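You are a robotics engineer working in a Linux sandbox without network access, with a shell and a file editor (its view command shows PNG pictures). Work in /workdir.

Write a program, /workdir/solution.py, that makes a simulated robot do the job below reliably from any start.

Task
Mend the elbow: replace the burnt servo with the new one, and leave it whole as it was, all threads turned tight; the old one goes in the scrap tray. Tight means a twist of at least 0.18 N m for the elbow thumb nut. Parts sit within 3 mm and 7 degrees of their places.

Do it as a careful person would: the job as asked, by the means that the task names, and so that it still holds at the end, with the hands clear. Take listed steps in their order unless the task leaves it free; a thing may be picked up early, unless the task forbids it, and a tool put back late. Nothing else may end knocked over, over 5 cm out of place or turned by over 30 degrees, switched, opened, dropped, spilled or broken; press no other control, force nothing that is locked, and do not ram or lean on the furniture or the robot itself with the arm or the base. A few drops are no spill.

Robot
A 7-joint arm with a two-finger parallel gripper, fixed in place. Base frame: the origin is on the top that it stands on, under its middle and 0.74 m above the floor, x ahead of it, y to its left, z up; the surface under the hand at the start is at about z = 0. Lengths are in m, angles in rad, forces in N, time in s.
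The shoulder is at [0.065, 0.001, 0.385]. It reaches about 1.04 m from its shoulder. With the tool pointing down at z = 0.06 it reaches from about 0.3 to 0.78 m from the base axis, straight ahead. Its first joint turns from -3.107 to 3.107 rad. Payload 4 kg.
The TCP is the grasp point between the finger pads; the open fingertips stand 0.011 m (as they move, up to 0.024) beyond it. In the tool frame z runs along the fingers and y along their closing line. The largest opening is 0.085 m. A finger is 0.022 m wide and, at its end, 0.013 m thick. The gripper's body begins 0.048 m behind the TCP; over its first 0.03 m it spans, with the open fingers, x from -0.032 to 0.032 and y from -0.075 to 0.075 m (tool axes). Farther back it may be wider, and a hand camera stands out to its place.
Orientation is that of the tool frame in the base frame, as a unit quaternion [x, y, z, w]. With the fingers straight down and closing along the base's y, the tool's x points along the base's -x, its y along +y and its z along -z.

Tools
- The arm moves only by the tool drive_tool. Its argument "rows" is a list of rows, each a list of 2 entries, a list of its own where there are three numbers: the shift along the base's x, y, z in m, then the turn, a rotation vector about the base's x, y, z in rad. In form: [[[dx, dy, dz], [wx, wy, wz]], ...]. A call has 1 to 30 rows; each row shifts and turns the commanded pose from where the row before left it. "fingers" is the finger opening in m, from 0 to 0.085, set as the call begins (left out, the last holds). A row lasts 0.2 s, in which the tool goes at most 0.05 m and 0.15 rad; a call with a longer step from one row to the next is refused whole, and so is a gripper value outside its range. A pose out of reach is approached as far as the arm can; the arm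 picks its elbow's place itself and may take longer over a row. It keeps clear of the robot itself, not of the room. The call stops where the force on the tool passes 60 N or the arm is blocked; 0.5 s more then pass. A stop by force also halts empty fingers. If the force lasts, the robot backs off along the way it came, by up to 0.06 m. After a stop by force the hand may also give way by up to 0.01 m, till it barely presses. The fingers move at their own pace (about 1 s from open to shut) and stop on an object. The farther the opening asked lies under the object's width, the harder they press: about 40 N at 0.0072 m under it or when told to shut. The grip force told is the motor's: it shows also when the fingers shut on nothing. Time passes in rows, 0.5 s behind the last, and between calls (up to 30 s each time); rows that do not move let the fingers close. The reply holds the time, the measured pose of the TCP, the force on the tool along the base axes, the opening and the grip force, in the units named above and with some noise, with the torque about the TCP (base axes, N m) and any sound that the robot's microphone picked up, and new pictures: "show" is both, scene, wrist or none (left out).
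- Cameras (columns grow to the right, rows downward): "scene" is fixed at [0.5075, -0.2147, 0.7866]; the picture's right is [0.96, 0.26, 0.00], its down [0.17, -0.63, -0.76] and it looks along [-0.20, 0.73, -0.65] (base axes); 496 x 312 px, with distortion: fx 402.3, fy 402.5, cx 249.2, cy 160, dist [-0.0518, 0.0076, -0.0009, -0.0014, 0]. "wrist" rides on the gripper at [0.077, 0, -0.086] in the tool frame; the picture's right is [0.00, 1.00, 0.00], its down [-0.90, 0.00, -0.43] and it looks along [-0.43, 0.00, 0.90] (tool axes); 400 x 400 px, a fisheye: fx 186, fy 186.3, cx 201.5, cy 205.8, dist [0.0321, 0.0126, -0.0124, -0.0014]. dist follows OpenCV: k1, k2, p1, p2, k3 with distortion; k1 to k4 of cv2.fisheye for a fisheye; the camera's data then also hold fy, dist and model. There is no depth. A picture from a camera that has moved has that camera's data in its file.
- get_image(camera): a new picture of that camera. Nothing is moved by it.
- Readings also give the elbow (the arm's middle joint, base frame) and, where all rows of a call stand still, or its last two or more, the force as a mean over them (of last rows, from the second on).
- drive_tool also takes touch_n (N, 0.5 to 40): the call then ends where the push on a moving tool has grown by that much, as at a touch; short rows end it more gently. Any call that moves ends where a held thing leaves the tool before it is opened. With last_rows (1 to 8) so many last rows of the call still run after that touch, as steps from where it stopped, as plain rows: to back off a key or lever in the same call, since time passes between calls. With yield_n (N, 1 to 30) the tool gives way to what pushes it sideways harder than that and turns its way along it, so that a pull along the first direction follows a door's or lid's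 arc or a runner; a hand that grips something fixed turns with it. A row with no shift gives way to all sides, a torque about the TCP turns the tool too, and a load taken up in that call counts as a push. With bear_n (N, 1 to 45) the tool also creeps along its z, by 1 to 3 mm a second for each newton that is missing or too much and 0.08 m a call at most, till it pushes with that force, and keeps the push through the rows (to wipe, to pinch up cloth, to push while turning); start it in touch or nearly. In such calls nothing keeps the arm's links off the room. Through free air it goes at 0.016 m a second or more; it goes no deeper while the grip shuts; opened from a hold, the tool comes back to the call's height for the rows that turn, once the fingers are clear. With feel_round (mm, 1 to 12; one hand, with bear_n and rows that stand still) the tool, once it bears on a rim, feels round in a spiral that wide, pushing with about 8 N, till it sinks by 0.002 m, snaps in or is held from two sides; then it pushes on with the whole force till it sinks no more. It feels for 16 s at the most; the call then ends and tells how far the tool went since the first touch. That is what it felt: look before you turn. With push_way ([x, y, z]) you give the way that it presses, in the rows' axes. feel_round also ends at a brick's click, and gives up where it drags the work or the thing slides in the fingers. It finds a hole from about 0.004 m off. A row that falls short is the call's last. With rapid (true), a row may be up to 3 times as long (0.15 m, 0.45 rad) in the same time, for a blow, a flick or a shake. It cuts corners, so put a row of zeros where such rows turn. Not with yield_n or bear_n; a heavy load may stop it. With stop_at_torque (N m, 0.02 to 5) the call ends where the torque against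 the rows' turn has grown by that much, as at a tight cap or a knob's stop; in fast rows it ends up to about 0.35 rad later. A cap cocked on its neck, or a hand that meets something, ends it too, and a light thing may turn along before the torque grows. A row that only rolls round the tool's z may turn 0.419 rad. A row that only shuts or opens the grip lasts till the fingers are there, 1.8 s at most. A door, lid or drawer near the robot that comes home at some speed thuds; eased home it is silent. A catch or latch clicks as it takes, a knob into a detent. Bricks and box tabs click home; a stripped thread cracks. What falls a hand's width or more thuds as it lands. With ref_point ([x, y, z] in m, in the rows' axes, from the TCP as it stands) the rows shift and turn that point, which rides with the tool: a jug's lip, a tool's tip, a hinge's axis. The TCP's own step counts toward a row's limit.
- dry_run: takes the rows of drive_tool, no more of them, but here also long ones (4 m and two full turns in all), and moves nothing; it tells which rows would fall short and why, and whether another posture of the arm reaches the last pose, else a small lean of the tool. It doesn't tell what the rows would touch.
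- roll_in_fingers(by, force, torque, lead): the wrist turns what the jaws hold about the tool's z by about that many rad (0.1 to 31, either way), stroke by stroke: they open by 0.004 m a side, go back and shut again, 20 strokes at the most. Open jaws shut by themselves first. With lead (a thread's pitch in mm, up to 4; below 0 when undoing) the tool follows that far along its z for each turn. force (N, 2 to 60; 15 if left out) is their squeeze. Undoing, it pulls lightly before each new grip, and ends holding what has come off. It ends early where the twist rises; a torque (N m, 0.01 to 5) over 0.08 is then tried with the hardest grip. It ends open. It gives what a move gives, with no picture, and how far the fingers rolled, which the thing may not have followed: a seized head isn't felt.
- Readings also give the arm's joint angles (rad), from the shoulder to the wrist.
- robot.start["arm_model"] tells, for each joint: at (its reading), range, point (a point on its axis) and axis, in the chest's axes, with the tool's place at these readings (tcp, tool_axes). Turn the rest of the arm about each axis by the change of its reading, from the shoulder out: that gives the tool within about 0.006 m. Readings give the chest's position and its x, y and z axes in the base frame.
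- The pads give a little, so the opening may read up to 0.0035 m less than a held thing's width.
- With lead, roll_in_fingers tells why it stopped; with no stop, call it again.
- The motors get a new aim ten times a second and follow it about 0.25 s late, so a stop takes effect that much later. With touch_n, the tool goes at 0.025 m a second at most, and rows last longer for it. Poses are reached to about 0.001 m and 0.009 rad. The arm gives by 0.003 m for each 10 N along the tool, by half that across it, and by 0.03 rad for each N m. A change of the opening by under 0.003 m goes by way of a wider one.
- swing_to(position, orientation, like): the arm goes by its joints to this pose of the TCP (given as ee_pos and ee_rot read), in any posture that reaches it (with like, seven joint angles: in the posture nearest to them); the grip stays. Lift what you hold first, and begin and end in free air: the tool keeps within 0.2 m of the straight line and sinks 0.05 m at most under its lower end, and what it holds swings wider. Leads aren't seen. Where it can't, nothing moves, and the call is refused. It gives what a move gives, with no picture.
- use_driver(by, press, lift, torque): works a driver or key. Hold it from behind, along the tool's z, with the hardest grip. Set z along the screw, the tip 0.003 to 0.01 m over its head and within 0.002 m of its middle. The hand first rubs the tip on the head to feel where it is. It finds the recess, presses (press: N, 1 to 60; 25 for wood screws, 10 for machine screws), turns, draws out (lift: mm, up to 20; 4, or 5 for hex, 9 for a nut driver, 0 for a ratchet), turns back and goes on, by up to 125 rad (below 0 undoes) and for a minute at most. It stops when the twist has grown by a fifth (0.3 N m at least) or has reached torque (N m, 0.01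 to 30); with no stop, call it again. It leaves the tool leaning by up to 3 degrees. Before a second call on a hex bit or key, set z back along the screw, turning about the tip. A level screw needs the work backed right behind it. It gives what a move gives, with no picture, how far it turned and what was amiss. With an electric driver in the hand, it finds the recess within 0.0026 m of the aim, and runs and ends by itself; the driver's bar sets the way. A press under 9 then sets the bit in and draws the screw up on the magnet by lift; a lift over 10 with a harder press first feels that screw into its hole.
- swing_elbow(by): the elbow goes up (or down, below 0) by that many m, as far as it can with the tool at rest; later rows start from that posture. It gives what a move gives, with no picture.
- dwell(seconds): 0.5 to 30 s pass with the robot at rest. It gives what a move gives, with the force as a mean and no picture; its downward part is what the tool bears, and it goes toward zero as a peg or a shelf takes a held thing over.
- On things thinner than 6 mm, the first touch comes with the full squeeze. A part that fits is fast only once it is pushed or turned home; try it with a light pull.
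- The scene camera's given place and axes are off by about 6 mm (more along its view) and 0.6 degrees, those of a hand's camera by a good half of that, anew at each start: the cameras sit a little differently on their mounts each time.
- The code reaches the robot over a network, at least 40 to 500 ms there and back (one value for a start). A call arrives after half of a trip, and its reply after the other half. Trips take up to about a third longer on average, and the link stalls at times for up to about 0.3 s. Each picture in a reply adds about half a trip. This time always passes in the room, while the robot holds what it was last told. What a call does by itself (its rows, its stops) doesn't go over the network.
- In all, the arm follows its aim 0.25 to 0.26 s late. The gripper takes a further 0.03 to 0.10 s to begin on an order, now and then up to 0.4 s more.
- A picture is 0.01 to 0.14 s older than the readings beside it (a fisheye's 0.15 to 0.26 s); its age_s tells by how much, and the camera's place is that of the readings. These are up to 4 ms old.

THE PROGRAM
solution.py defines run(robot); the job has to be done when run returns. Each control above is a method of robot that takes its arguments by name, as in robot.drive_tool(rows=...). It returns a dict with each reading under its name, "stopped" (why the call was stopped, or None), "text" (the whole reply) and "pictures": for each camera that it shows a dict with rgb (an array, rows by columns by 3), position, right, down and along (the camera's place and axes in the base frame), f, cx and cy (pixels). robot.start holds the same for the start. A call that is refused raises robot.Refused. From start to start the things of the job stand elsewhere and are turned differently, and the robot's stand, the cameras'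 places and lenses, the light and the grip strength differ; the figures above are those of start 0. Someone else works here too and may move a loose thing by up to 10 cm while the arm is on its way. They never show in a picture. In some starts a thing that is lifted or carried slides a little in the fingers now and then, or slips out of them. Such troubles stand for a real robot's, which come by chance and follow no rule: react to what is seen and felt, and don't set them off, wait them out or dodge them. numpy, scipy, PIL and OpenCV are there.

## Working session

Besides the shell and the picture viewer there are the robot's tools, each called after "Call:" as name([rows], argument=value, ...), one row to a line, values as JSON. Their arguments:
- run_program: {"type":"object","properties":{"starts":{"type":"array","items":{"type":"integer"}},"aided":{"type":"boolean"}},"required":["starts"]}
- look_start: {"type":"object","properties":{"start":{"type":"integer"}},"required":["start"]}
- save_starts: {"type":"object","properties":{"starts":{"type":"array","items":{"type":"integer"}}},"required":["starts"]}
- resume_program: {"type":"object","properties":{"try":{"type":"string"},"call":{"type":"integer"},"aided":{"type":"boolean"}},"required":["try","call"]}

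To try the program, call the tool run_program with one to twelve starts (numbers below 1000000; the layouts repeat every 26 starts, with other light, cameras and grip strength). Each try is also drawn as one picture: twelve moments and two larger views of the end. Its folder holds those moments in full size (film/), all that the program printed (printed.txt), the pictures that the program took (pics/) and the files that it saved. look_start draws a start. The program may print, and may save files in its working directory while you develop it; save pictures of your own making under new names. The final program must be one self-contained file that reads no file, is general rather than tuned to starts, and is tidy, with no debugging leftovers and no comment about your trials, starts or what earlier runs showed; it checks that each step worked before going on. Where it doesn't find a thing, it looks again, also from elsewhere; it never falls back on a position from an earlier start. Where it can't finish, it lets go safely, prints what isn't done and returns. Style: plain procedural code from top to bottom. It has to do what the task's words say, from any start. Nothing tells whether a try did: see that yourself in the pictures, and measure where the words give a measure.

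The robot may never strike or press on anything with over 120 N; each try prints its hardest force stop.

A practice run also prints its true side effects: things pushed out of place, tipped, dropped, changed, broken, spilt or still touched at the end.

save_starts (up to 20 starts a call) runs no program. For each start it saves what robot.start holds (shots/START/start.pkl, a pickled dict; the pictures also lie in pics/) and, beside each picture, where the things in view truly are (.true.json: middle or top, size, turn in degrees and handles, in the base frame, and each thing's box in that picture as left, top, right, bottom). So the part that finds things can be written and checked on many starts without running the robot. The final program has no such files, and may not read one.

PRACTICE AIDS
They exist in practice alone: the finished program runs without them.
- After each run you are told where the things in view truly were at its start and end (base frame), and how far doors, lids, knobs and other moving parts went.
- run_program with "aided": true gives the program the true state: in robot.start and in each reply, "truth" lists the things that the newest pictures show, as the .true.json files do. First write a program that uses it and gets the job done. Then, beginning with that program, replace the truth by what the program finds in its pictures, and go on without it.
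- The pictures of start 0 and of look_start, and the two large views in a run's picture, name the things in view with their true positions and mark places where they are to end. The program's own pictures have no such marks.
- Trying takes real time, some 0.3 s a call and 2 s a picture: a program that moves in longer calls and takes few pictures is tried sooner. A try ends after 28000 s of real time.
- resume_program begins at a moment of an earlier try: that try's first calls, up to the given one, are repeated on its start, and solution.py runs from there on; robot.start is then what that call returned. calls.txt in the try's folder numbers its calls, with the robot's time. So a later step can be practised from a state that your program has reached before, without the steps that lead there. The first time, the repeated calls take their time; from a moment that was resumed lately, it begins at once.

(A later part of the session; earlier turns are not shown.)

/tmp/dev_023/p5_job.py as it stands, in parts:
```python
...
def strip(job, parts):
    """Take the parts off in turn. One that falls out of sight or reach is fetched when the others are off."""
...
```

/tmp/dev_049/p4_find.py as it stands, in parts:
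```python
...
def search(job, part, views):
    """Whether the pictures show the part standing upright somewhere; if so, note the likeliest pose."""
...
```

```bash
cd /workdir && cat > dev/slips.py <<'EOF'
"""slips.py GLOB: real slip-outs, where the hand was and where the part came to rest"""
import sys, re, glob, numpy as np
tot = sl = 0
for f in sorted(g for p in sys.argv[1:] for g in glob.glob(f"/workdir/runs/{p}/log.txt")):
    L = [l.strip() for l in open(f)]; tot += 1; slides = sum(l.startswith("< watch False") for l in L); sl += slides
    for i, l in enumerate(L):
        if l.startswith("> note_loss") and not any(x.startswith("DROP") for x in L[max(i - 6, 0):i]):
            calls = [x for x in L[max(i - 14, 0):i] if x.startswith("#") and " w" in x]
            m = re.search(r"\(([-\d.]+) ([-\d.]+) ([-\d.]+) y", calls[-1]); p = np.array(m.groups(), float)
            t = next((re.search(r"TRUE \(([-\d.]+) ([-\d.]+) ([-\d.]+) y.*tilt (\d+)", x) for x in L[i:i + 25] if "TRUE" in x and l[12:] in x), None)
            q = np.array(t.groups(), float) if t else None
            ws = [re.search(r" w([\d.-]+)", x).group(1) for x in calls[-3:]]
            print(f.split("/")[-2], calls[-1].split()[0], "%-11s" % l[12:], p.round(), ws, "->", q.round() if t else None, "%.0f mm" % np.linalg.norm(q[:2] - p[:2]) if t else "")
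print(tot, "runs", sl, "slides")
EOF
python3 dev/slips.py '02[1-9]_*' '03*' '04*' '05*'
```

```text
021_start105 #39 front nut   [-60. 120.  54.] ['27.8', '27.8', '0.0'] -> [-62. 121.   1.   0.] 2 mm
021_start105 #62 back nut    [-109. -102.  151.] ['27.6', '27.6', '0.0'] -> [-62. 121.   1.   0.] 228 mm
021_start123 #159 new servo   [-227.  -59.  109.] ['45.3', '45.3', '0.2'] -> [-295.  -78.   -0.    0.] 71 mm
021_start123 #178 new servo   [-145.  -36.  111.] ['44.7', '44.7', '0.0'] -> [-216.  -57.   -0.    0.] 73 mm
021_start129 #38 front nut   [192. -88. 147.] ['27.7', '14.1', '0.0'] -> [189. -85.   0.   0.] 4 mm
022_start108 #62 back nut    [ 60. 129. 150.] ['27.4', '0.0', '0.0'] -> [63. -1. 13.  0.] 130 mm
023_start133 #207 forearm     [ 58. 119. 148.] ['26.0', '0.0', '0.0'] -> [ 43. 110.  -2. 140.] 18 mm
023_start140 #170 new servo   [-89. 119. 116.] ['44.7', '44.7', '0.1'] -> [-67.  98.   1.  90.] 30 mm
023_start144 #163 new servo   [-11.   2. 144.] ['45.5', '44.5', '0.0'] -> [-24.  12.  26.  90.] 16 mm
024_start150 #360 burnt servo [  1.  42. 160.] ['45.2', '45.2', '0.0'] -> [ -9. -11.  26.  90.] 53 mm
024_start151 #261 horn        [ 76. 130.  59.] ['28.1', '28.1', '0.1'] -> [ 88. 122.  -0.   0.] 14 mm
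025_start156 #34 front nut   [-19. -34. 135.] ['27.8', '27.8', '39.3'] -> [-1. 50. 95.  0.] 87 mm
025_start156 #80 back nut    [ 26. -58. 135.] ['27.7', '27.7', '39.1'] -> [ -82. -106.    0.    0.] 119 mm
025_start156 #300 bridge      [-25.  76. 144.] ['26.3', '26.3', '37.9'] -> [-75.  75.  17.  11.] 50 mm
025_start156 #349 forearm     [ 17.  72. 139.] ['26.0', '26.0', '38.1'] -> [ 20. 125.   0.   0.] 53 mm
025_start156 #379 horn        [-26.  47. 141.] ['28.0', '28.0', '40.2'] -> [-82. 119.   9. 147.] 91 mm
025_start156 #443 burnt servo [ -7.  20. 151.] ['44.8', '44.8', '57.1'] -> [ -8. -16.  48.  90.] 35 mm
025_start156 #549 new servo   [-28. -29. 146.] ['24.1', '24.1', '36.1'] -> [ 147. -788. -729.   90.] 779 mm
025_start158 #32 front nut   [ 43. -65. 134.] ['27.6', '27.6', '38.9'] -> [-0. 51. 94.  0.] 124 mm
025_start158 #62 back nut    [  0.  83. 135.] ['27.7', '27.7', '39.5'] -> [-25.  96.   0.   0.] 29 mm
025_start158 #91 bridge      [-10. -29. 149.] ['26.0', '26.0', '38.1'] -> [  7. -23.  35.  90.] 18 mm
025_start159 #31 front nut   [-36.  -8. 125.] ['27.7', '27.7', '39.6'] -> [ 0. 50. 94.  0.] 69 mm
025_start161 #32 front nut   [  3. -50. 145.] ['27.6', '27.6', '39.4'] -> [-0. 50. 94.  0.] 101 mm
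025_start161 #66 back nut    [-47.  47. 128.] ['27.7', '27.7', '39.4'] -> [-31. 117.   8. 180.] 71 mm
025_start161 #106 bridge      [ 29.  -3. 153.] ['25.8', '25.8', '38.1'] -> [ 28. -31.  30.  30.] 28 mm
025_start162 #32 front nut   [ 21. -45. 142.] ['27.5', '27.5', '39.7'] -> [ 0. 49. 95.  0.] 96 mm
025_start162 #74 back nut    [  2. -33. 144.] ['27.6', '27.6', '39.6'] -> [ -0. -34.  95.   0.] 3 mm
025_start162 #123 bridge      [-45. -29. 135.] ['26.0', '26.0', '37.9'] -> [-74. -47.  22. 169.] 34 mm
025_start162 #171 forearm     [ 80.  66. 125.] ['26.0', '26.0', '37.9'] -> None 
025_start162 #255 horn        [-1. 85. 96.] ['28.1', '28.1', '39.8'] -> None 
025_start162 #284 burnt servo [  7.   7. 130.] ['44.6', '44.6', '57.0'] -> None 
025_start162 #442 new servo   [-11.  22. 159.] ['45.3', '45.3', '56.6'] -> None 
025_start164 #31 front nut   [-43.  14. 133.] ['27.0', '27.0', '39.3'] -> [-113.   84.   10.   26.] 100 mm
025_start164 #88 back nut    [  4. -75. 139.] ['27.6', '27.6', '39.5'] -> [-120.  109.    0.    0.] 222 mm
025_start164 #205 bridge      [ 17.  15. 150.] ['26.1', '26.1', '37.8'] -> [56. 42. 30. 92.] 47 mm
026_start105 #231 forearm     [ 187. -112.  127.] ['25.7', '14.2', '0.1'] -> [194. -96.  -0.   0.] 17 mm
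026_start105 #258 forearm     [193. -96. 122.] ['26.0', '0.5', '0.0'] -> [197. -97.  10. 140.] 4 mm
026_start105 #294 forearm     [ 185. -120.  201.] ['27.6', '0.0', '0.0'] -> [ 201. -145.   -0.    0.] 30 mm
026_start107 #134 burnt servo [240.   8. 137.] ['45.2', '45.2', '0.0'] -> [ 19.  88.  19. 100.] 234 mm
026_start129 #171 new servo   [-94.  18. 110.] ['45.0', '45.0', '0.2'] -> [-143.  107.   19.  164.] 102 mm
028_start166 #281 burnt servo [347. 106. 117.] ['0.0', '0.0', '0.0'] -> None 
028_start172 #406 back nut    [  0.  50. 148.] ['26.6', '0.0', '0.0'] -> [ -1. -49.  94.   0.] 99 mm
029_start183 #54 back nut    [103. 111. 115.] ['27.8', '25.5', '0.0'] -> [105. 112.   1.   0.] 2 mm
029_start183 #421 back nut    [104. 114. 147.] ['27.3', '9.7', '0.0'] -> [102.  89.   1.   0.] 24 mm
029_start185 #262 new servo   [-36. -93. 108.] ['44.7', '44.3', '0.0'] -> [-35. -91.   0.   0.] 2 mm
029_start188 #196 horn        [ 225. -124.   30.] ['29.2', '29.2', '0.4'] -> [ 196. -122.    0.    0.] 29 mm
029_start188 #224 burnt servo [282. 102. 116.] ['45.2', '37.6', '37.6'] -> [259. 112.   4.   0.] 25 mm
029_start189 #184 burnt servo [278.  56. 101.] ['36.7', '36.7', '36.7'] -> [246.  61.  16.  90.] 32 mm
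033_start193 #171 new servo   [181. 200. 162.] ['44.9', '44.9', '0.1'] -> [ 36. 126.  12.  90.] 163 mm
033_start193 #200 new servo   [ 35. 123. 199.] ['44.0', '44.0', '0.0'] -> [-40. 150.  -0.   0.] 80 mm
033_start196 #198 forearm     [ 49.   0. 125.] ['26.0', '4.2', '0.0'] -> [71.  5. 87. 11.] 23 mm
033_start198 #96 forearm     [  58. -141.  144.] ['25.7', '2.8', '0.0'] -> [  56. -103.   -0.    0.] 38 mm
033_start198 #143 burnt servo [ 89.  18. 140.] ['45.4', '45.4', '0.0'] -> [ 51. -50.  24.  90.] 78 mm
033_start201 #73 bridge      [ 60. 159.  82.] ['25.9', '25.9', '0.2'] -> [117. 212.   5. 180.] 79 mm
033_start202 #152 new servo   [-13.   0.  95.] ['33.9', '5.7', '0.0'] -> [-82.   4.  22.   0.] 69 mm
035_start205 #114 horn        [151. 142. 109.] ['27.8', '27.8', '0.0'] -> [-51. 212.  14.  82.] 214 mm
035_start208 #32 front nut   [ -74. -120.  149.] ['27.8', '0.0', '0.0'] -> [ -64. -112.    1.    0.] 12 mm
035_start213 #218 forearm     [  60. -138.  147.] ['26.3', '0.0', '0.0'] -> [  43. -168.   -0.    0.] 34 mm
043_start1091 #95 forearm     [ 225. -140.   88.] ['25.9', '24.9', '0.1'] -> [ 218. -140.   -0.    0.] 8 mm
046_start218 #133 burnt servo [ -9.   1. 138.] ['45.5', '33.7', '0.0'] -> [ 13. -12.  48.  90.] 25 mm
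046_start218 #249 forearm     [229.  17.  41.] ['25.9', '0.2', '0.2'] -> [226.  19.  -0.   0.] 3 mm
046_start219 #73 bridge      [ -6.  -1. 132.] ['26.1', '26.1', '0.1'] -> [-1. -1. 84.  0.] 5 mm
046_start219 #196 new servo   [208.  84. 143.] ['44.9', '44.9', '0.0'] -> [127.  96.  12.  90.] 82 mm
046_start224 #155 new servo   [-15.   2.  96.] ['45.1', '45.1', '3.2'] -> [-7.  1. 50. 18.] 9 mm
047_start230 #73 bridge      [ 56.   0. 147.] ['26.8', '26.9', '0.0'] -> [  6.  -2. 100.  10.] 50 mm
047_start232 #156 new servo   [ -9.   2. 109.] ['44.7', '32.9', '0.1'] -> [-24. -35.  37. 113.] 40 mm
047_start232 #503 new servo   [ -7.  -1. 104.] ['44.7', '44.7', '9.5'] -> [-11.   8.  46.  50.] 9 mm
047_start234 #72 bridge      [  0.  -0. 130.] ['26.3', '26.3', '0.0'] -> [-1. -1. 84.  0.] 1 mm
047_start235 #54 back nut    [100.  97. 145.] ['27.8', '0.1', '0.1'] -> [115. 106.  14.  90.] 18 mm
047_start235 #300 horn        [  1.   1. 145.] ['27.7', '0.0', '0.0'] -> [-35. 134.   0.   0.] 138 mm
047_start235 #412 forearm     [  62. -143.  149.] ['26.2', '0.1', '0.1'] -> [  47. -123.   -0.    0.] 25 mm
048_start227 #74 bridge      [ 61. 147.  55.] ['26.0', '26.0', '0.0'] -> [ 61. 148.  -0.   0.] 0 mm
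048_start227 #257 new servo   [-2. -2. 84.] ['44.6', '20.5', '5.8'] -> [  61. -106.   12.   90.] 121 mm
048_start232 #190 new servo   [-10.   2. 124.] ['64.7', '0.2', '0.2'] -> [-26. 132.  12.  90.] 131 mm
050_start302 #93 forearm     [ 180. -121.  124.] ['26.1', '0.0', '0.0'] -> [ 156. -103.   -0.    0.] 30 mm
050_start303 #132 burnt servo [ 80.  31. 140.] ['45.0', '45.0', '0.0'] -> [69. 45. 24. 90.] 18 mm
050_start303 #159 burnt servo [ 69.  45. 110.] ['44.8', '44.8', '0.0'] -> [69. 45. 24. 90.] 0 mm
050_start310 #76 bridge      [224. -66.  49.] ['26.1', '26.1', '0.0'] -> [223. -71.   0.   0.] 5 mm
050_start310 #103 forearm     [-226. -145.  147.] ['25.8', '25.8', '0.1'] -> [ -81. -119.   10.  140.] 148 mm
137 runs 51 slides
```

```bash
cd /workdir && cat > dev/strip.py <<'EOF'
"""strip.py RUN FROM COUNT: the program's own pictures from a number on"""
import cv2, numpy as np, glob, json, sys
fs = [f for f in sorted(glob.glob(f'/workdir/runs/{sys.argv[1]}/pics/*_wrist.png')) if int(f.split('/')[-1].split('_')[0]) >= int(sys.argv[2])][:int(sys.argv[3])]
ims = []
for f in fs:
    im = cv2.resize(cv2.imread(f)[:330], None, fx=.75, fy=.75, interpolation=cv2.INTER_AREA); cv2.putText(im, f.split('/')[-1][:3], (5, 20), 0, .6, (0, 255, 0), 2); ims.append(im)
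while len(ims) % 5: ims.append(ims[0] * 0)
cv2.imwrite('/workdir/pics/t.png', np.vstack([np.hstack(ims[i:i + 5]) for i in range(0, len(ims), 5)]))
EOF
ls runs/049_start310/pics | grep png | cut -c1-3 | tr '\n' ' '; python3 dev/strip.py 049_start310 143 15
```

```text
000 000 003 003 006 008 011 014 016 019 026 028 037 045 049 055 057 065 072 076 082 084 086 094 098 103 105 107 115 119 125 127 130 137 141 146 148 151 159 163 165 169 176 178 181 186 193 200 203 205 210 217 222 224 227 236 239 241 244 251 253 255 260 267 274 281 283 285 290 297 304 306 308 313 329 336 338 340 345 361 364 365 
```

View /workdir/pics/t.png

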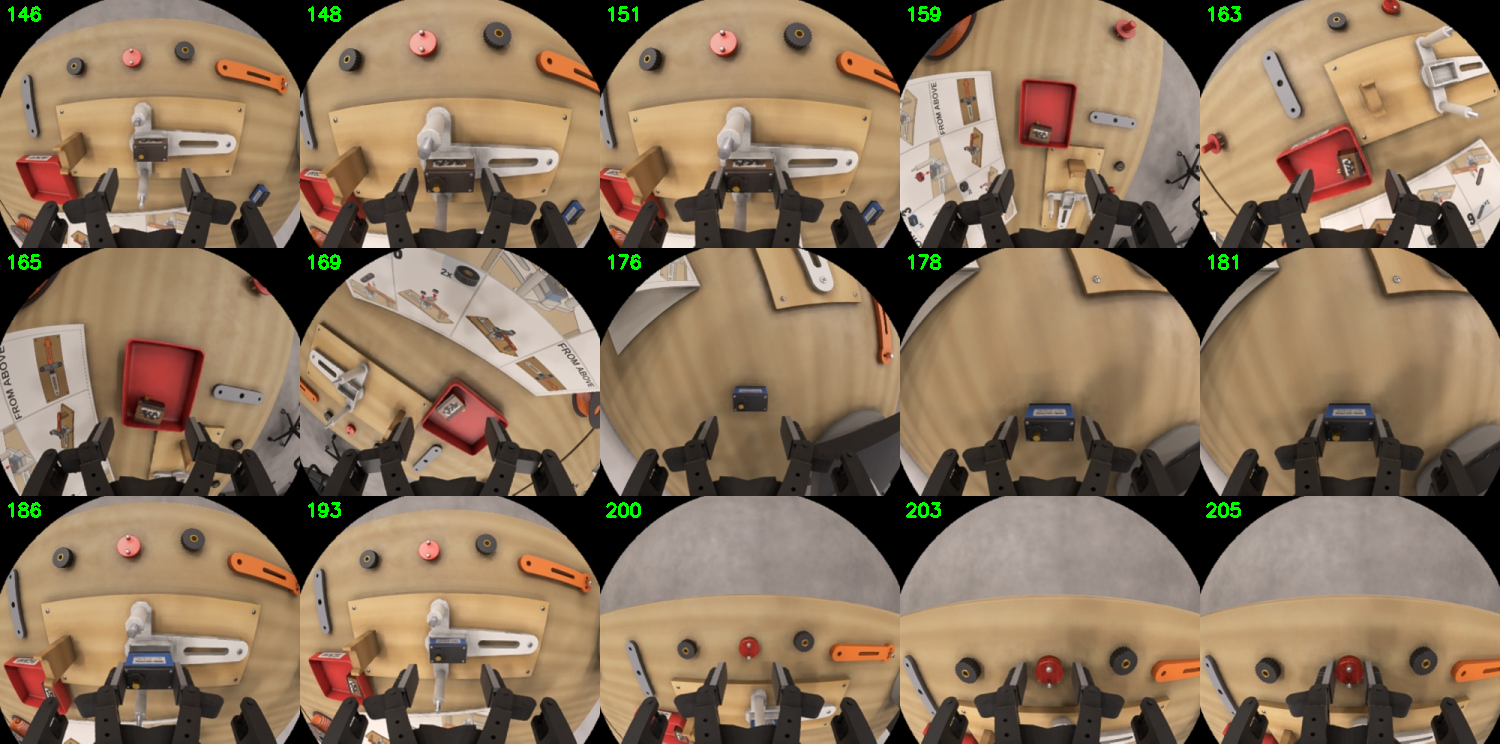

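```bash
cd /workdir && grep -c "> drag" runs/*/log.txt | grep -v ":0" | tr '\n' ' '; echo; grep -n "> drag burnt" runs/*/log.txt | cut -d: -f1,2 | tr '\n' ' '
```

```text
runs/022_start105/log.txt:2 runs/023_start130/log.txt:3 runs/024_start151/log.txt:1 runs/025_start156/log.txt:2 runs/025_start158/log.txt:1 runs/025_start161/log.txt:2 runs/025_start162/log.txt:1 runs/025_start164/log.txt:1 runs/028_start166/log.txt:1 runs/028_start170/log.txt:4 runs/028_start172/log.txt:1 runs/028_start178/log.txt:1 runs/029_start184/log.txt:1 runs/029_start186/log.txt:2 runs/029_start189/log.txt:2 runs/029_start190/log.txt:4 runs/048_start232/log.txt:1 runs/050_start310/log.txt:1 
runs/029_start189/log.txt:790 runs/029_start189/log.txt:1268 
```

```bash
cd /workdir; ls; ls dev; ls runs | tail -20; wc -l dev/p*.py
```

```text
dev
pics
runs
shots
solution.py
start0
all.py
base.py
build.sh
cal0.py
dims.py
dims2.py
drops.py
ed.py
evalinsp.py
extra.py
extra_drop.py
extra_drop2.py
extra_t.py
ins.py
insp.py
m6.npy
m6b.npy
mkresume.py
mounts.pkl
odd.py
p1_model.py
p2_see.py
p3_move.py
p4_find.py
p5_job.py
photos.py
pic.py
slips.py
span.py
strip.py
survey.py
tmpview.py
tools.py
vis.py
wrap.py
x1.py
x2.py
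048_start231
048_start232
048_start236
049_start300
049_start301
049_start302
049_start303
049_start304
049_start305
049_start306
049_start307
049_start308
049_start309
049_start310
049_start311
050_start302
050_start303
050_start310
051_start303
052_start303
  237 dev/p1_model.py
  277 dev/p2_see.py
  312 dev/p3_move.py
  359 dev/p4_find.py
  555 dev/p5_job.py
   12 dev/photos.py
    9 dev/pic.py
 1761 total
```

```bash
cd /workdir; cat dev/p5_job.py
```

```text
# ---------------------------------------------------------------- choosing grips and places

SLACK = 0.017
TRIES = 12
LEANS = np.array([frame(turn=(roll, 0, 0)) @ pointing_down(pitch=pitch)
                  for roll, pitch in grid(np.linspace(-0.7, 0.7, 15), np.linspace(-1.2, 1.2, 25))])
EASY_LEAN, SLIGHT_LEAN = 0.65, 0.33
NUDGES = [(0, 0), (0.0012, 0), (-0.0012, 0), (0, 0.0012), (0, -0.0012)]


def seat_tool(job, part, grip):
    """The tool's pose that puts a part, held so, on its seat; a nut may be turned any way."""
    turns = np.arange(0, 2 * PI, PI / 12) if part.screwed else [0]
    return min((seat_of(job, part) @ frame(yaw=yaw) @ inverse(grip) for yaw in turns), key=lambda t: abs(twist(t)))


def suits_seat(job, part, grip, width, room):
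    """Whether the hand, holding the part so, can bring it to its seat and open there."""
    tool = seat_tool(job, part, grip)
    return (abs(twist(tool)) < MOST_TWIST and tool[2, 2] < -0.99
            and clearance(job, room, tool, points_on(hand_shape(width + SLACK / 2)))[0] > 0)


def fits_round(job, room, tool, opening):
    """Whether the open fingers have room at this pose, and haven't been stopped on the way to it before."""
    blocked = any(distance(tool, old) < 0.008 and abs(tool[:3, 1] @ old[:3, 1]) > 0.95 for old in job.blocked)
    return not blocked and clearance(job, room, tool, points_on(hand_shape(opening)[:2]))[0] > 0


def tries_at(job, tool):
    return sum(distance(tool, old) < 0.015 and angle(tool, old) < 0.4 for old in job.tried)


def upright_grips(job, part):
    """The ways to grip a part where it stands: a cost, its pose in the tool frame, its width, the opening.

    The horn is best held with its pins one behind the other, as the camera then sees exactly how it is turned.
    """
    room, options = room_among(job, things(job, but=part)), []
    for (yaw, width), spot, pitch, slack in product(part.grips, part.spots, (0, -0.3, 0.3), (SLACK, SLACK / 2)):
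        height = part.rise - PAD + 0.011 * abs(pitch)
        tool = within_reach(part.pose @ pointing_down(*spot, height, yaw, pitch) @ frame(z=-PAD))
        grip = inverse(tool) @ part.pose
        gap = clearance(job, room, tool, points_on(hand_shape(width + slack)))[0]
        cost = 30 * max(0.02 - gap, 0) + 2 * abs(pitch) + 4 * abs(grip[1, 2]) + 15 * np.hypot(*spot)
        cost += 0.1 * abs(twist(tool)) + 0.1 * abs(twist(seat_tool(job, part, grip))) + 0.4 * (slack < SLACK)
        cost += 0 if suits_seat(job, part, grip, width, room) else 1
        cost += 0.5 * (part.shape is HORN and abs(grip[0, 1]) < 0.9)
        square = abs(twist(tool)) < MOST_TWIST and abs(grip[1, 2]) < 0.17
        if square and gap > -0.015 and fits_round(job, room, tool, width + slack):
            options.append((cost, grip, width, width + slack))
    return options


def best_lean(part, grip, hand, most=PI):
    """The lean of the tool, and its cost, that sets a part, held so, on the bench so that it best drops upright."""
    ups, lean = LEANS[:, 2, :3].T, PI - tilt(LEANS)
    drop = np.min(apply(grip, points_on(part.shape)) @ ups, 0) - np.min(hand @ ups, 0)
    left = tilt(LEANS @ grip)
    cost = np.maximum(left, 0.2 + 0.5 * left) + 0.45 * lean ** 2 + 30 * np.maximum(drop, 0) + 9 * (drop > 0.01)
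    cost += 99 * (lean > most)
    return LEANS[np.argmin(cost)], cost.min()


def side_grips(part, pose):
    """The ways to grip a part that lies in the open; those that let the hand turn it farthest up cost least."""
    body, floor, options = part.shape[0], apply(pose, points_on(part.shape))[:, 2].min(), []
    skin = np.vstack([at_height(piece.outline, z) for piece in part.shape if piece.z1 > piece.z0
                      for z in np.linspace(piece.z0, piece.z1, 9)])
    uphill = np.arctan2(pose[2, 1], pose[2, 0]) if part.round else 0
    ways = [pose[:3, :3] @ way for way in (UP, -UP, *(frame(yaw=uphill + yaw)[:3, 1] for yaw, _ in part.grips))]
    for way, spot in product([way for way in ways if abs(way[2]) < 0.72], part.spots):
        upright = pointing_down(*apply(pose, [*spot, (body.z0 + body.z1) / 2]), np.arctan2(-way[0], way[1]))
        x, y, _ = apply(inverse(upright) @ pose, skin).T
        left, right = np.percentile(y[abs(x) < 0.015], [0, 100])
        upright, width = upright @ frame(y=(left + right) / 2), right - left
        fingers, hand = points_on(hand_shape(width)[:2]), points_on(hand_shape(width + SLACK) + WRIST)
        for pitch, lift in product(np.linspace(-0.6, 0.6, 13), (0, 0.006, 0.012)):
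            tool = upright @ frame(turn=(0, pitch, 0)) @ frame(z=-PAD)
            tool = raised(tool, lift + max(floor + 0.003 - apply(tool, np.vstack([fingers, hand]))[:, 2].min(), 0))
            grip = inverse(tool) @ pose
            x, y, z = apply(grip, skin).T
            between = y[(abs(x) < 0.009) & (z < finger_reach(width) - 0.002)]
            if len(between) > 5 and np.ptp(between) > width - 0.005:
                cost = 0 if part.shape is BURNT_SERVO else best_lean(part, grip, hand)[1]
                cost += 0.45 * pitch ** 2 + 0.3 * abs(way[2]) + 2 * np.hypot(*spot) + 10 * lift
                options.append((cost + 40 * (width - np.ptp(between)), grip, np.ptp(between), width + SLACK))
    return options


def fallen_grips(job, part):
    """The ways to grip a part that has fallen over, as far as there is room for them where it lies."""
    room, options = room_among(job, things(job, but=part)), []
    for cost, grip, width, opening in side_grips(part, part.pose):
        tool = part.pose @ inverse(grip)
        gap = clearance(job, room, tool, points_on(hand_shape(opening) + WRIST))[0]
        if gap > -0.012 and at_ease(job, tool[None])[0] and fits_round(job, room, tool, opening):
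            options.append((cost + 0.05 * abs(twist(tool)) + 20 * max(0.01 - gap, 0) + (gap < 0), grip, width, opening))
    return options


def spots_for(job, posture):
    """Poses of the held part all over the bench; a hand that leans far for it does so in the plane of the arm."""
    tool = posture @ inverse(job.grip)
    if PI - tilt(tool) < EASY_LEAN:
        places = grid(np.arange(-0.45, 0.45, 0.015), np.arange(-0.3, 0.3, 0.01), [0])
        turns = heading(job.aim) - heading(job.jig @ tool) + np.arange(8) * PI / 4
        return job.jig @ spread(places, yaws(turns) @ posture)
    turns = yaws(np.array([0, PI]) - np.arctan2(tool[1, 2], tool[0, 2])) @ frame(*-tool[:2, 3]) @ posture
    ahead = spread(grid(np.arange(0.3, 0.7, 0.01), [0], [0]), turns)
    planes = frame(*FIRST_AXIS) @ yaws(bearing(job.jig) + np.arange(-1, 1, 0.02))
    return np.concatenate(planes[:, None] @ ahead)


def free_spot(job, posture, drop, regrip, opening):
    """A pose on the bare bench where the held part can be set down in a posture, drop, and be gripped again.

    It lies close by, with room all round, and the way to it leads over the jig as little as may be; or it is None.
    """
    part, here = job.held, job.aim @ job.grip
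    known, new_servo = things(job), job.parts[-1]
    if part is not new_servo and on_bench(job, new_servo):
        known.append(([solid(disc(45), 0, 44)], new_servo.pose))
    room = room_among(job, known)
    hand = apply(inverse(job.grip), points_on(hand_shape(job.width + SLACK) + WRIST))
    next_hand = points_on(hand_shape(opening) + WRIST if leans(regrip) else hand_shape(opening)[:-1])
    later = np.vstack([points_on(part.shape), apply(inverse(regrip), next_hand)])
    points = np.vstack([points_on(part.shape), hand, apply(drop, later)])
    spots = spots_for(job, posture)
    tools, next_tools = spots @ inverse(job.grip), spots @ drop @ inverse(regrip)
    usable = (radius(tools) > 0.29) & (bearing(tools) < MAST_BEARING) & at_ease(job, tools)
    usable &= at_ease(job, next_tools) | ~leans(next_tools)
    spots, tools = spots[usable], tools[usable]
    lowest = points[apply(posture, points)[:, 2] < 0.016]
    margin = job.margin[cells_of(job, apply_each(spots, lowest[::3]))[:2]].min(1)
    spots, tools, margin = spots[margin > 0.01], tools[margin > 0.01], margin[margin > 0.01]
    gap = np.concatenate([clearance(job, room, some, points) for some in np.array_split(spots, 10)])
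    ways = spots[:, :3, 3] - here[:3, 3]
    over_jig = sum(depth_in(JIG[0], apply(inverse(job.jig), here[:3, 3] + share * ways)) > -0.01
                   for share in np.linspace(0, 1, 20)) / 20
    spins = abs(twist(tools) - last_joint(job))
    cost = np.linalg.norm(ways[:, :2], axis=1) * (1 + 2 * over_jig) + 0.1 * spins
    cost += 20 * np.maximum(0.03 - gap, 0) + 3 * np.maximum(abs(radius(tools) - 0.51) - 0.16, 0)
    cost += 8 * np.maximum(0.045 - margin, 0) + np.maximum(0.15 - margin, 0)
    return next((spots[k] for k in np.argsort(cost)[:200:10] if gap[k] > 0.004 and can_reach(job, tools[k])), None)


# ---------------------------------------------------------------- handling parts

def fit_in_hand(job, view, grip, leeway):
    pose, share, _ = fit([view], job.held.shape, view.tool @ grip, leeway, axes=view.tool @ frame(z=PAD))
    return inverse(view.tool) @ (by_pins(view, pose) if job.held.shape is HORN else pose), share


def watch(job):
    """Measure how the held part lies in the fingers. False if it has slid, or is gone."""
    if not holds(job):
        return False
    view, before = look(job), job.grip
    sag = 0.04 if len(job.held.shape[0].outline) > 100 else 0.008
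    job.grip, share = fit_in_hand(job, view, before, [0.0003, 0.001, 0.002, 0.015, sag, 0.05])
    slides = [frame(*shift) for shift in grid([-0.007, 0, 0.007], [0], [-0.009, -0.003, 0.003, 0.009])]
    slides += [frame(z=0.02, turn=(0, pitch, 0)) @ frame(z=-0.02) for pitch in (-0.4, -0.25, -0.1, 0.1, 0.25, 0.4)]
    slid, best = max((fit_in_hand(job, view, slide @ before, [0.003, 0.001, 0.003, 0.015, 0.06, 0.05])
                      for slide in slides), key=lambda result: result[1])
    if best > share + 0.15:
        job.grip = slid
    return max(share, best) > 0.45 and distance(job.grip, before) < 0.003 and angle(job.grip, before) < 0.1


def let_go(job):
    """Open the fingers and draw the hand back from the part."""
    part, job.held = job.held, None
    part.pose = tool_pose(job.reply) @ job.grip
    set_fingers(job, job.width + SLACK)
    move(job, job.aim @ frame(z=-0.05), step=0.012)


def note_loss(job):
    """The held part has left the fingers: find where it has come to rest."""
    part, job.held = job.held, None
    part.pose = tool_pose(job.reply) @ job.grip
    rise(job, max(job.aim[2, 3], 0.16))
    set_fingers(job, 0.07)
    find(job, part)


def roll(job, **how):
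    take_reply(job, job.robot.roll_in_fingers(**how))
    return job.reply["text"]


def unscrew(job):
    """Turn the nut between the fingers off its stud; False if it isn't held in the end."""
    return any("come off" in roll(job, by=-31, force=25, torque=0.6, lead=-1) for _ in range(5))


def tighten(job):
    """Run the nut down its stud and give it a last firm turn; False if the twist never rises."""
    if not any("rose to the torque" in roll(job, by=31, force=15, torque=0.25, lead=1) for _ in range(4)):
        return False
    roll(job, by=1, force=15, torque=0.33, lead=1)
    return True


def way_out(job, part):
    """The level shift that brings a part farthest into the open."""
    room, body = room_among(job, things(job, but=part)), points_on(part.shape) + 0.002 * UP
    ways = np.array([[frame(*length * way) @ part.pose for length in (0.01, 0.02, 0.035)] for way in NORMALS])
    margins = np.minimum(job.margin[cells_of(job, ways[..., :3, 3])[:2]] - 0.02, 0.2 - abs(radius(ways) - 0.5))
    gaps = np.minimum(clearance(job, room, ways, body).reshape(margins.shape), margins)
    headroom = clearance(job, room, ways[:, -1], apply(inverse(part.pose), [middle_of(part) + 0.06 * UP]))
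    return ways[np.argmax(np.minimum(gaps, 10 * gaps).sum(1) + headroom), -1] @ inverse(part.pose)


def drag(job, part, shift):
    """Press on a part with the shut fingers and slide it over the bench."""
    room, hand, tip = room_among(job, things(job, but=part)), points_on(hand_shape(0) + WRIST), finger_reach(0)
    body, presses = apply(part.pose, np.vstack([rims_of(piece) for piece in part.shape])), []
    for spot, yaw, pitch in product(part.spots[np.hypot(*part.spots.T) < 0.03], ANGLES, np.linspace(-0.6, 0.6, 5)):
        place = apply(part.pose, [*spot, part.shape[0].z1 / 2])[:2]
        top = body[np.linalg.norm(body[:, :2] - place, axis=1) < 0.024, 2].max()
        tool = within_reach(pointing_down(*place, top + 0.011 * abs(pitch), yaw, pitch) @ frame(z=-tip), (0, 0, tip))
        gap = clearance(job, room, [tool, shift @ tool], hand).min()
        if gap > -0.01 and (at_ease(job, tool[None])[0] if pitch else abs(twist(tool)) < MOST_TWIST):
            cost = 100 * (max(0.01 - gap, 0) + top) + 10 * np.hypot(*spot) + 0.1 * abs(twist(tool)) + abs(pitch)
            presses.append((cost + 0.5 * tries_at(job, tool), tool))
    presses.sort(key=lambda press: press[0])
    set_fingers(job, 0)
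    tool = next((tool for _, tool in presses[:40] if can_reach(job, tool)), None)
    if tool is None or on_seat(job, part, part.lead):
        raise RuntimeError(f"the {part.name} is out of the hand's reach")
    job.tried.append(tool)
    if travel(job, raised(tool, 0.015)):
        move(job, raised(tool, -0.008), step=0.002, touch_n=3)
        move(job, shift @ job.aim, step=0.002, bear_n=6, push_way=[0, 0, -1])
        part.pose = shift @ part.pose
    move(job, raised(job.aim, 0.06), step=0.02)
    set_fingers(job, 0.06)
    relocate(job, part)


def close_in(job, part):
    """Bring the open fingers round the part, looking at it on the way. False if they don't get there."""
    options = (fallen_grips if has_fallen(part) else upright_grips)(job, part)
    options.sort(key=lambda option: option[0] + 0.5 * tries_at(job, part.pose @ inverse(option[1])))
    option = next((option for option in options[:40] if can_reach(job, part.pose @ inverse(option[1]))), None)
    if option is None:
        if not (part.shape is BURNT_SERVO and in_tray(job, part)):
            drag(job, part, way_out(job, part))
        return False
    _, job.grip, job.width, opening = option
    job.tried.append(part.pose @ inverse(job.grip))
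    set_fingers(job, opening)
    views = []
    for height in (0.06, 0):
        was, tool = part.pose, raised(part.pose @ inverse(job.grip), height)
        if height:
            arrived = travel(job, tool)
        else:
            arrived = move(job, tool, step=0.004, touch_n=4) or distance(job.aim, tool) < 0.003
        views.append(look(job))
        seen = confirm(job, part, views[-1:]) or height > 0 and not has_fallen(part) and search(job, part, views)
        unmoved = seen and distance(was, part.pose) < (0.015 if height else 0.004) and angle(was, part.pose) < 0.3
        if not (arrived and unmoved):
            if unmoved and not on_seat(job, part, part.lead):
                job.blocked.append(raised(tool, -height))
            rise(job, tool[2, 3] + 0.06)
            if not seen:
                find(job, part)
            return False
    return confirm(job, part, views)


def grasp(job, part):
    """Grip the part, unscrewing it if need be; stand it up instead if it must stand and has fallen. True if held."""
    if part.pose is None:
        find(job, part)
    if not close_in(job, part):
        return False
    job.grip, part.placed = inverse(tool_pose(job.reply)) @ part.pose, False
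    threaded = part.screwed and on_seat(job, part, part.lead)
    if threaded and not unscrew(job):
        rise(job, job.aim[2, 3] + 0.06)
        return False
    set_fingers(job, 0)
    job.held = part
    if not holds(job):
        job.blocked += [] if on_seat(job, part, part.lead) else [job.aim]
        let_go(job)
        return False
    if has_fallen(part) and part.shape is not BURNT_SERVO:
        put_down(job)
        return False
    leeway = [0.0003, 0.0015, 0.003 if threaded else 0.001, 0.02, 0.01, 0.08]
    job.grip, _ = fit_in_hand(job, look(job), job.grip, leeway)
    return True


def resting_side(part, posture):
    """The direction, in the part's frame, that points up once it has been let go in a posture."""
    up = posture[2, :3]
    level = np.r_[up[:2], 0] / max(np.hypot(*up[:2]), 1e-6)
    sides = np.array([level, level, np.sign(up[2]) * UP]) if part.round else np.diag(np.sign(up))
    return sides[np.argmax(sides @ up / part.size * [1, 1, 0.78])]


def landing(job, most):
    """The posture in which the held part can be set down, the hand leaning so far at most, and how it then drops."""
    if not leans(job.grip):
        return np.eye(4), np.eye(4)
    body, hand = points_on(job.held.shape), points_on(hand_shape(job.width + SLACK) + WRIST)
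    posture = best_lean(job.held, job.grip, hand, most)[0] @ job.grip
    posture[:3, 3] -= apply(posture, job.held.middle)
    posture[2, 3] -= apply(posture, np.vstack([body, apply(inverse(job.grip), hand)]))[:, 2].min()
    foot, up = min(apply(posture, body), key=lambda point: point[2]), posture[:3, :3] @ resting_side(job.held, posture)
    drop = turned_about(foot, np.cross(up, UP) / np.sinc(np.arccos(min(up[2], 1)) / PI))
    return posture, inverse(posture) @ drop @ posture


def regrips(job, rest):
    """The grips, with their openings, for which the held part is to have room once it rests in some posture."""
    part, (yaw, width) = job.held, job.held.grips[0]
    if part.screwed and not leans(job.grip):
        return [(job.grip, width + SLACK)]
    if tilt(rest) < 0.1:
        return [(inverse(pointing_down(z=part.rise, yaw=yaw)), width + SLACK)]
    options = [(grip, opening) for _, grip, _, opening in sorted(side_grips(part, rest), key=lambda option: option[0])]
    other_way_round = [option for option in options if option[0][1, :3] @ options[0][0][1, :3] < -0.9]
    from_above = inverse(plumb(rest @ inverse(job.grip))) @ rest
    return [*options[:1], *other_way_round[:1], (from_above, job.width + SLACK)]


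def place_for(job):
    """Where to set the held part down, and its pose at rest. If it can't be stood up, it is laid for a better grip."""
    upside_down = tilt(job.held.pose) > 2.2
    for most in (PI, EASY_LEAN, SLIGHT_LEAN):
        posture, drop = landing(job, most)
        if upside_down or tilt(posture @ drop) < 0.1 or most == SLIGHT_LEAN:
            for regrip, opening in regrips(job, posture @ drop):
                spot = free_spot(job, posture, drop, regrip, opening)
                if spot is not None:
                    return spot, spot @ drop
    raise RuntimeError(f"there is no room on the bench for the {job.held.name}")


def put_down(job):
    """Set the held part on the bare bench, as nearly upright as the hand can turn it, and see how it stands."""
    part, upright = job.held, not leans(job.grip)
    for _ in range(TRIES):
        if not holds(job):
            return note_loss(job)
        spot, rest = place_for(job)
        if travel(job, raised(spot @ inverse(job.grip), 0.025)):
            if upright:
                watch(job)
            tool = spot @ inverse(job.grip)
            if holds(job):
                move(job, raised(tool, -0.012), step=0.002, touch_n=2.5)
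            if holds(job) and job.aim[2, 3] < tool[2, 3] + 0.012:
                let_go(job)
                part.pose = rest
                return relocate(job, part) if upright else find(job, part)
        if holds(job):
            job.unknown[footprint(job, apply(spot, points_on(part.shape)))] = 0.1
    raise RuntimeError(f"the {part.name} can't be set down")


def takes_thread(job):
    """Give the held nut a first turn while bearing on it, and try with a light pull whether its thread has taken."""
    take_reply(job, job.robot.drive_tool(rows=[[[0, 0, 0], [0, 0, -0.2]]] * 10, bear_n=5))
    pressed = job.aim
    for force in (5, 7):
        move(job, raised(pressed, 0.01), step=0.001, touch_n=force)
    return holds(job) and distance(tool_pose(job.reply), pressed) < 0.002


def insert(job):
    """Lower the held part onto its seat. False if it has slid in the fingers or doesn't go in."""
    part = job.held
    if not (suits_seat(job, part, job.grip, job.width, room_among(job, things(job)))
            and travel(job, raised(seat_tool(job, part, job.grip), part.lead + 0.012))):
        return False
    for nudge in NUDGES:
        if not watch(job):
            return False
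        tool, lowest = seat_tool(job, part, job.grip) @ frame(*nudge), job.aim[2, 3]
        for height, force in ((part.lead + 0.007, 4), (part.lead + 0.003, 4), (-0.005, 4), (-0.005, 8)):
            move(job, raised(tool, height), step=0.003 if height > 0 else 0.001, touch_n=force)
            lowest = min(lowest, job.aim[2, 3])
            if not holds(job):
                return False
        if takes_thread(job) if part.screwed else lowest < tool[2, 3] + 0.002:
            return True
        move(job, raised(job.aim, tool[2, 3] + part.lead + 0.012 - job.aim[2, 3]), step=0.003, touch_n=15)
    return False


# ---------------------------------------------------------------- the steps of the job

def take_off(job, part):
    """Take a part off the jig and leave it on the bench."""
    for _ in range(TRIES):
        if not on_bench(job, part) and grasp(job, part):
            put_down(job)
        if on_bench(job, part):
            return
    raise RuntimeError(f"the {part.name} doesn't come off")


def in_tray(job, part):
    if part.pose is None or job.tray is None:
        return False
    return np.all(np.abs(apply(inverse(job.tray), middle_of(part))) < [0.06, 0.045, 0.035])


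def tray_tool(job):
    """The tool's pose that sets the held part in the middle of the tray, the fingers along its long side."""
    tool = landing(job, 0.01)[0] @ inverse(job.grip)
    across = np.arctan2(tool[1, 1], tool[0, 1])
    tools = [job.tray @ frame(z=0.004, yaw=yaw - across) @ tool for yaw in (0, PI)]
    return within_reach(min(tools, key=lambda tool: abs(twist(tool))), job.grip[:3, 3])


def lay_in_tray(job):
    """Set the held part down in the tray, after seeing from close by that the tray still stands there."""
    part = job.held
    for _ in range(TRIES):
        was = job.tray
        arrived = travel(job, raised(tray_tool(job), 0.07))
        if not holds(job):
            return note_loss(job)
        view = look(job)
        paint(view.clear, view, apply(view.tool @ job.grip, points_on(part.shape)), 0)
        if not sight_tray(job, [view]):
            find_tray(job)
        elif arrived and distance(was, job.tray) < 0.02:
            tool = tray_tool(job)
            move(job, raised(tool, 0.05))
            move(job, raised(tool, -0.015), step=0.003, touch_n=2.5)
            if job.aim[2, 3] < tool[2, 3] + 0.02:
                let_go(job)
                if tilt(part.pose) < 0.5:
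                    part.pose = frame(*part.pose[:2, 3], job.tray[2, 3] + 0.004, yaw_of(part.pose))
                views, part.placed = [look(job)], True
                return sight_tray(job, views) and (confirm(job, part, views) or search(job, part, views))
    raise RuntimeError("the scrap tray can't be reached")


def scrap(job, part):
    """Take the burnt servo out and leave it in the tray."""
    for _ in range(TRIES):
        if not in_tray(job, part) and grasp(job, part):
            lay_in_tray(job)
        if in_tray(job, part):
            return
    raise RuntimeError(f"the {part.name} doesn't get into the tray")


def fit_on_seat(job):
    """Set the held part on its seat, turn it tight if it is a nut, and see that it sits well."""
    part = job.held
    if not insert(job):
        return put_down(job)
    tight = not part.screwed or tighten(job)
    let_go(job)
    views = [look(job)]
    if not (confirm(job, part, views, seat_of(job, part)) or confirm(job, part, views)):
        find(job, part)
    part.placed = tight and on_seat(job, part, 0.002)


def put_on(job, part):
    """Take a part from the bench and fit it."""
    for _ in range(TRIES):
        if not part.placed and grasp(job, part):
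            fit_on_seat(job)
        if part.placed:
            return
    raise RuntimeError(f"the {part.name} doesn't go onto its seat")


def check_tray(job, part):
    """See that the burnt servo still lies in the tray, and put it back if not. If it fell in, set it down anew."""
    find_tray(job)
    if part.pose is None or not confirm(job, part, [look(job)]):
        find(job, part)
    for _ in range(4):
        if not part.placed and grasp(job, part):
            lay_in_tray(job)
    scrap(job, part)


def attempt(job, step, part):
    """Do a step that takes a part off. If the part falls out of sight or reach, it is left to be fetched later."""
    try:
        step(job, part)
    except RuntimeError:
        if job.held or on_seat(job, part, part.lead):
            raise


def mend(job):
    """Do what is still to be done of the job."""
    *nuts, bridge, forearm, horn, burnt_servo, new_servo = job.parts
    if not all(part.placed for part in (*nuts, new_servo)):
        for part in (*nuts, bridge, forearm, horn):
            attempt(job, take_off, part)
        for part in (*nuts, bridge, forearm, horn):
            take_off(job, part)
    attempt(job, scrap, burnt_servo)
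    for part in (new_servo, horn, forearm, bridge, *nuts):
        put_on(job, part)
    check_tray(job, burnt_servo)


def stand_back(job):
    """Leave the hand open and empty, well over the bench."""
    if job.held and holds(job):
        try:
            put_down(job)
        except (RuntimeError, job.robot.Refused):
            if job.held:
                move(job, at_level(job.aim, 0), step=0.004, touch_n=3)
    if job.held:
        let_go(job)
    rise(job, 0.25)


def report(job, trouble):
    *upper, burnt_servo, new_servo = job.parts
    undone = [] if in_tray(job, burnt_servo) else ["put the burnt servo in the scrap tray"]
    undone += [f"fit the {part.name}" for part in (new_servo, *upper[::-1]) if not part.placed]
    print(f"Stopped, as {trouble}. Not done: {'; '.join(undone) or 'the last look into the tray'}.")


def run(robot):
    job = SimpleNamespace(robot=robot, parts=new_parts(), mount=np.zeros(6), jig=None, tray=None, held=None,
                          tried=[], blocked=[])
    take_reply(job, robot.start)
    try:
        survey(job)
        try:
            mend(job)
        except Exception as trouble:
            print(f"Going over it once more, as {trouble}.")
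            stand_back(job)
            ready_arm(job)
            mend(job)
        print("Done: the new servo is in, both nuts are tight, and the burnt servo is in the tray.")
    except Exception as trouble:
        report(job, trouble)
    stand_back(job)
```

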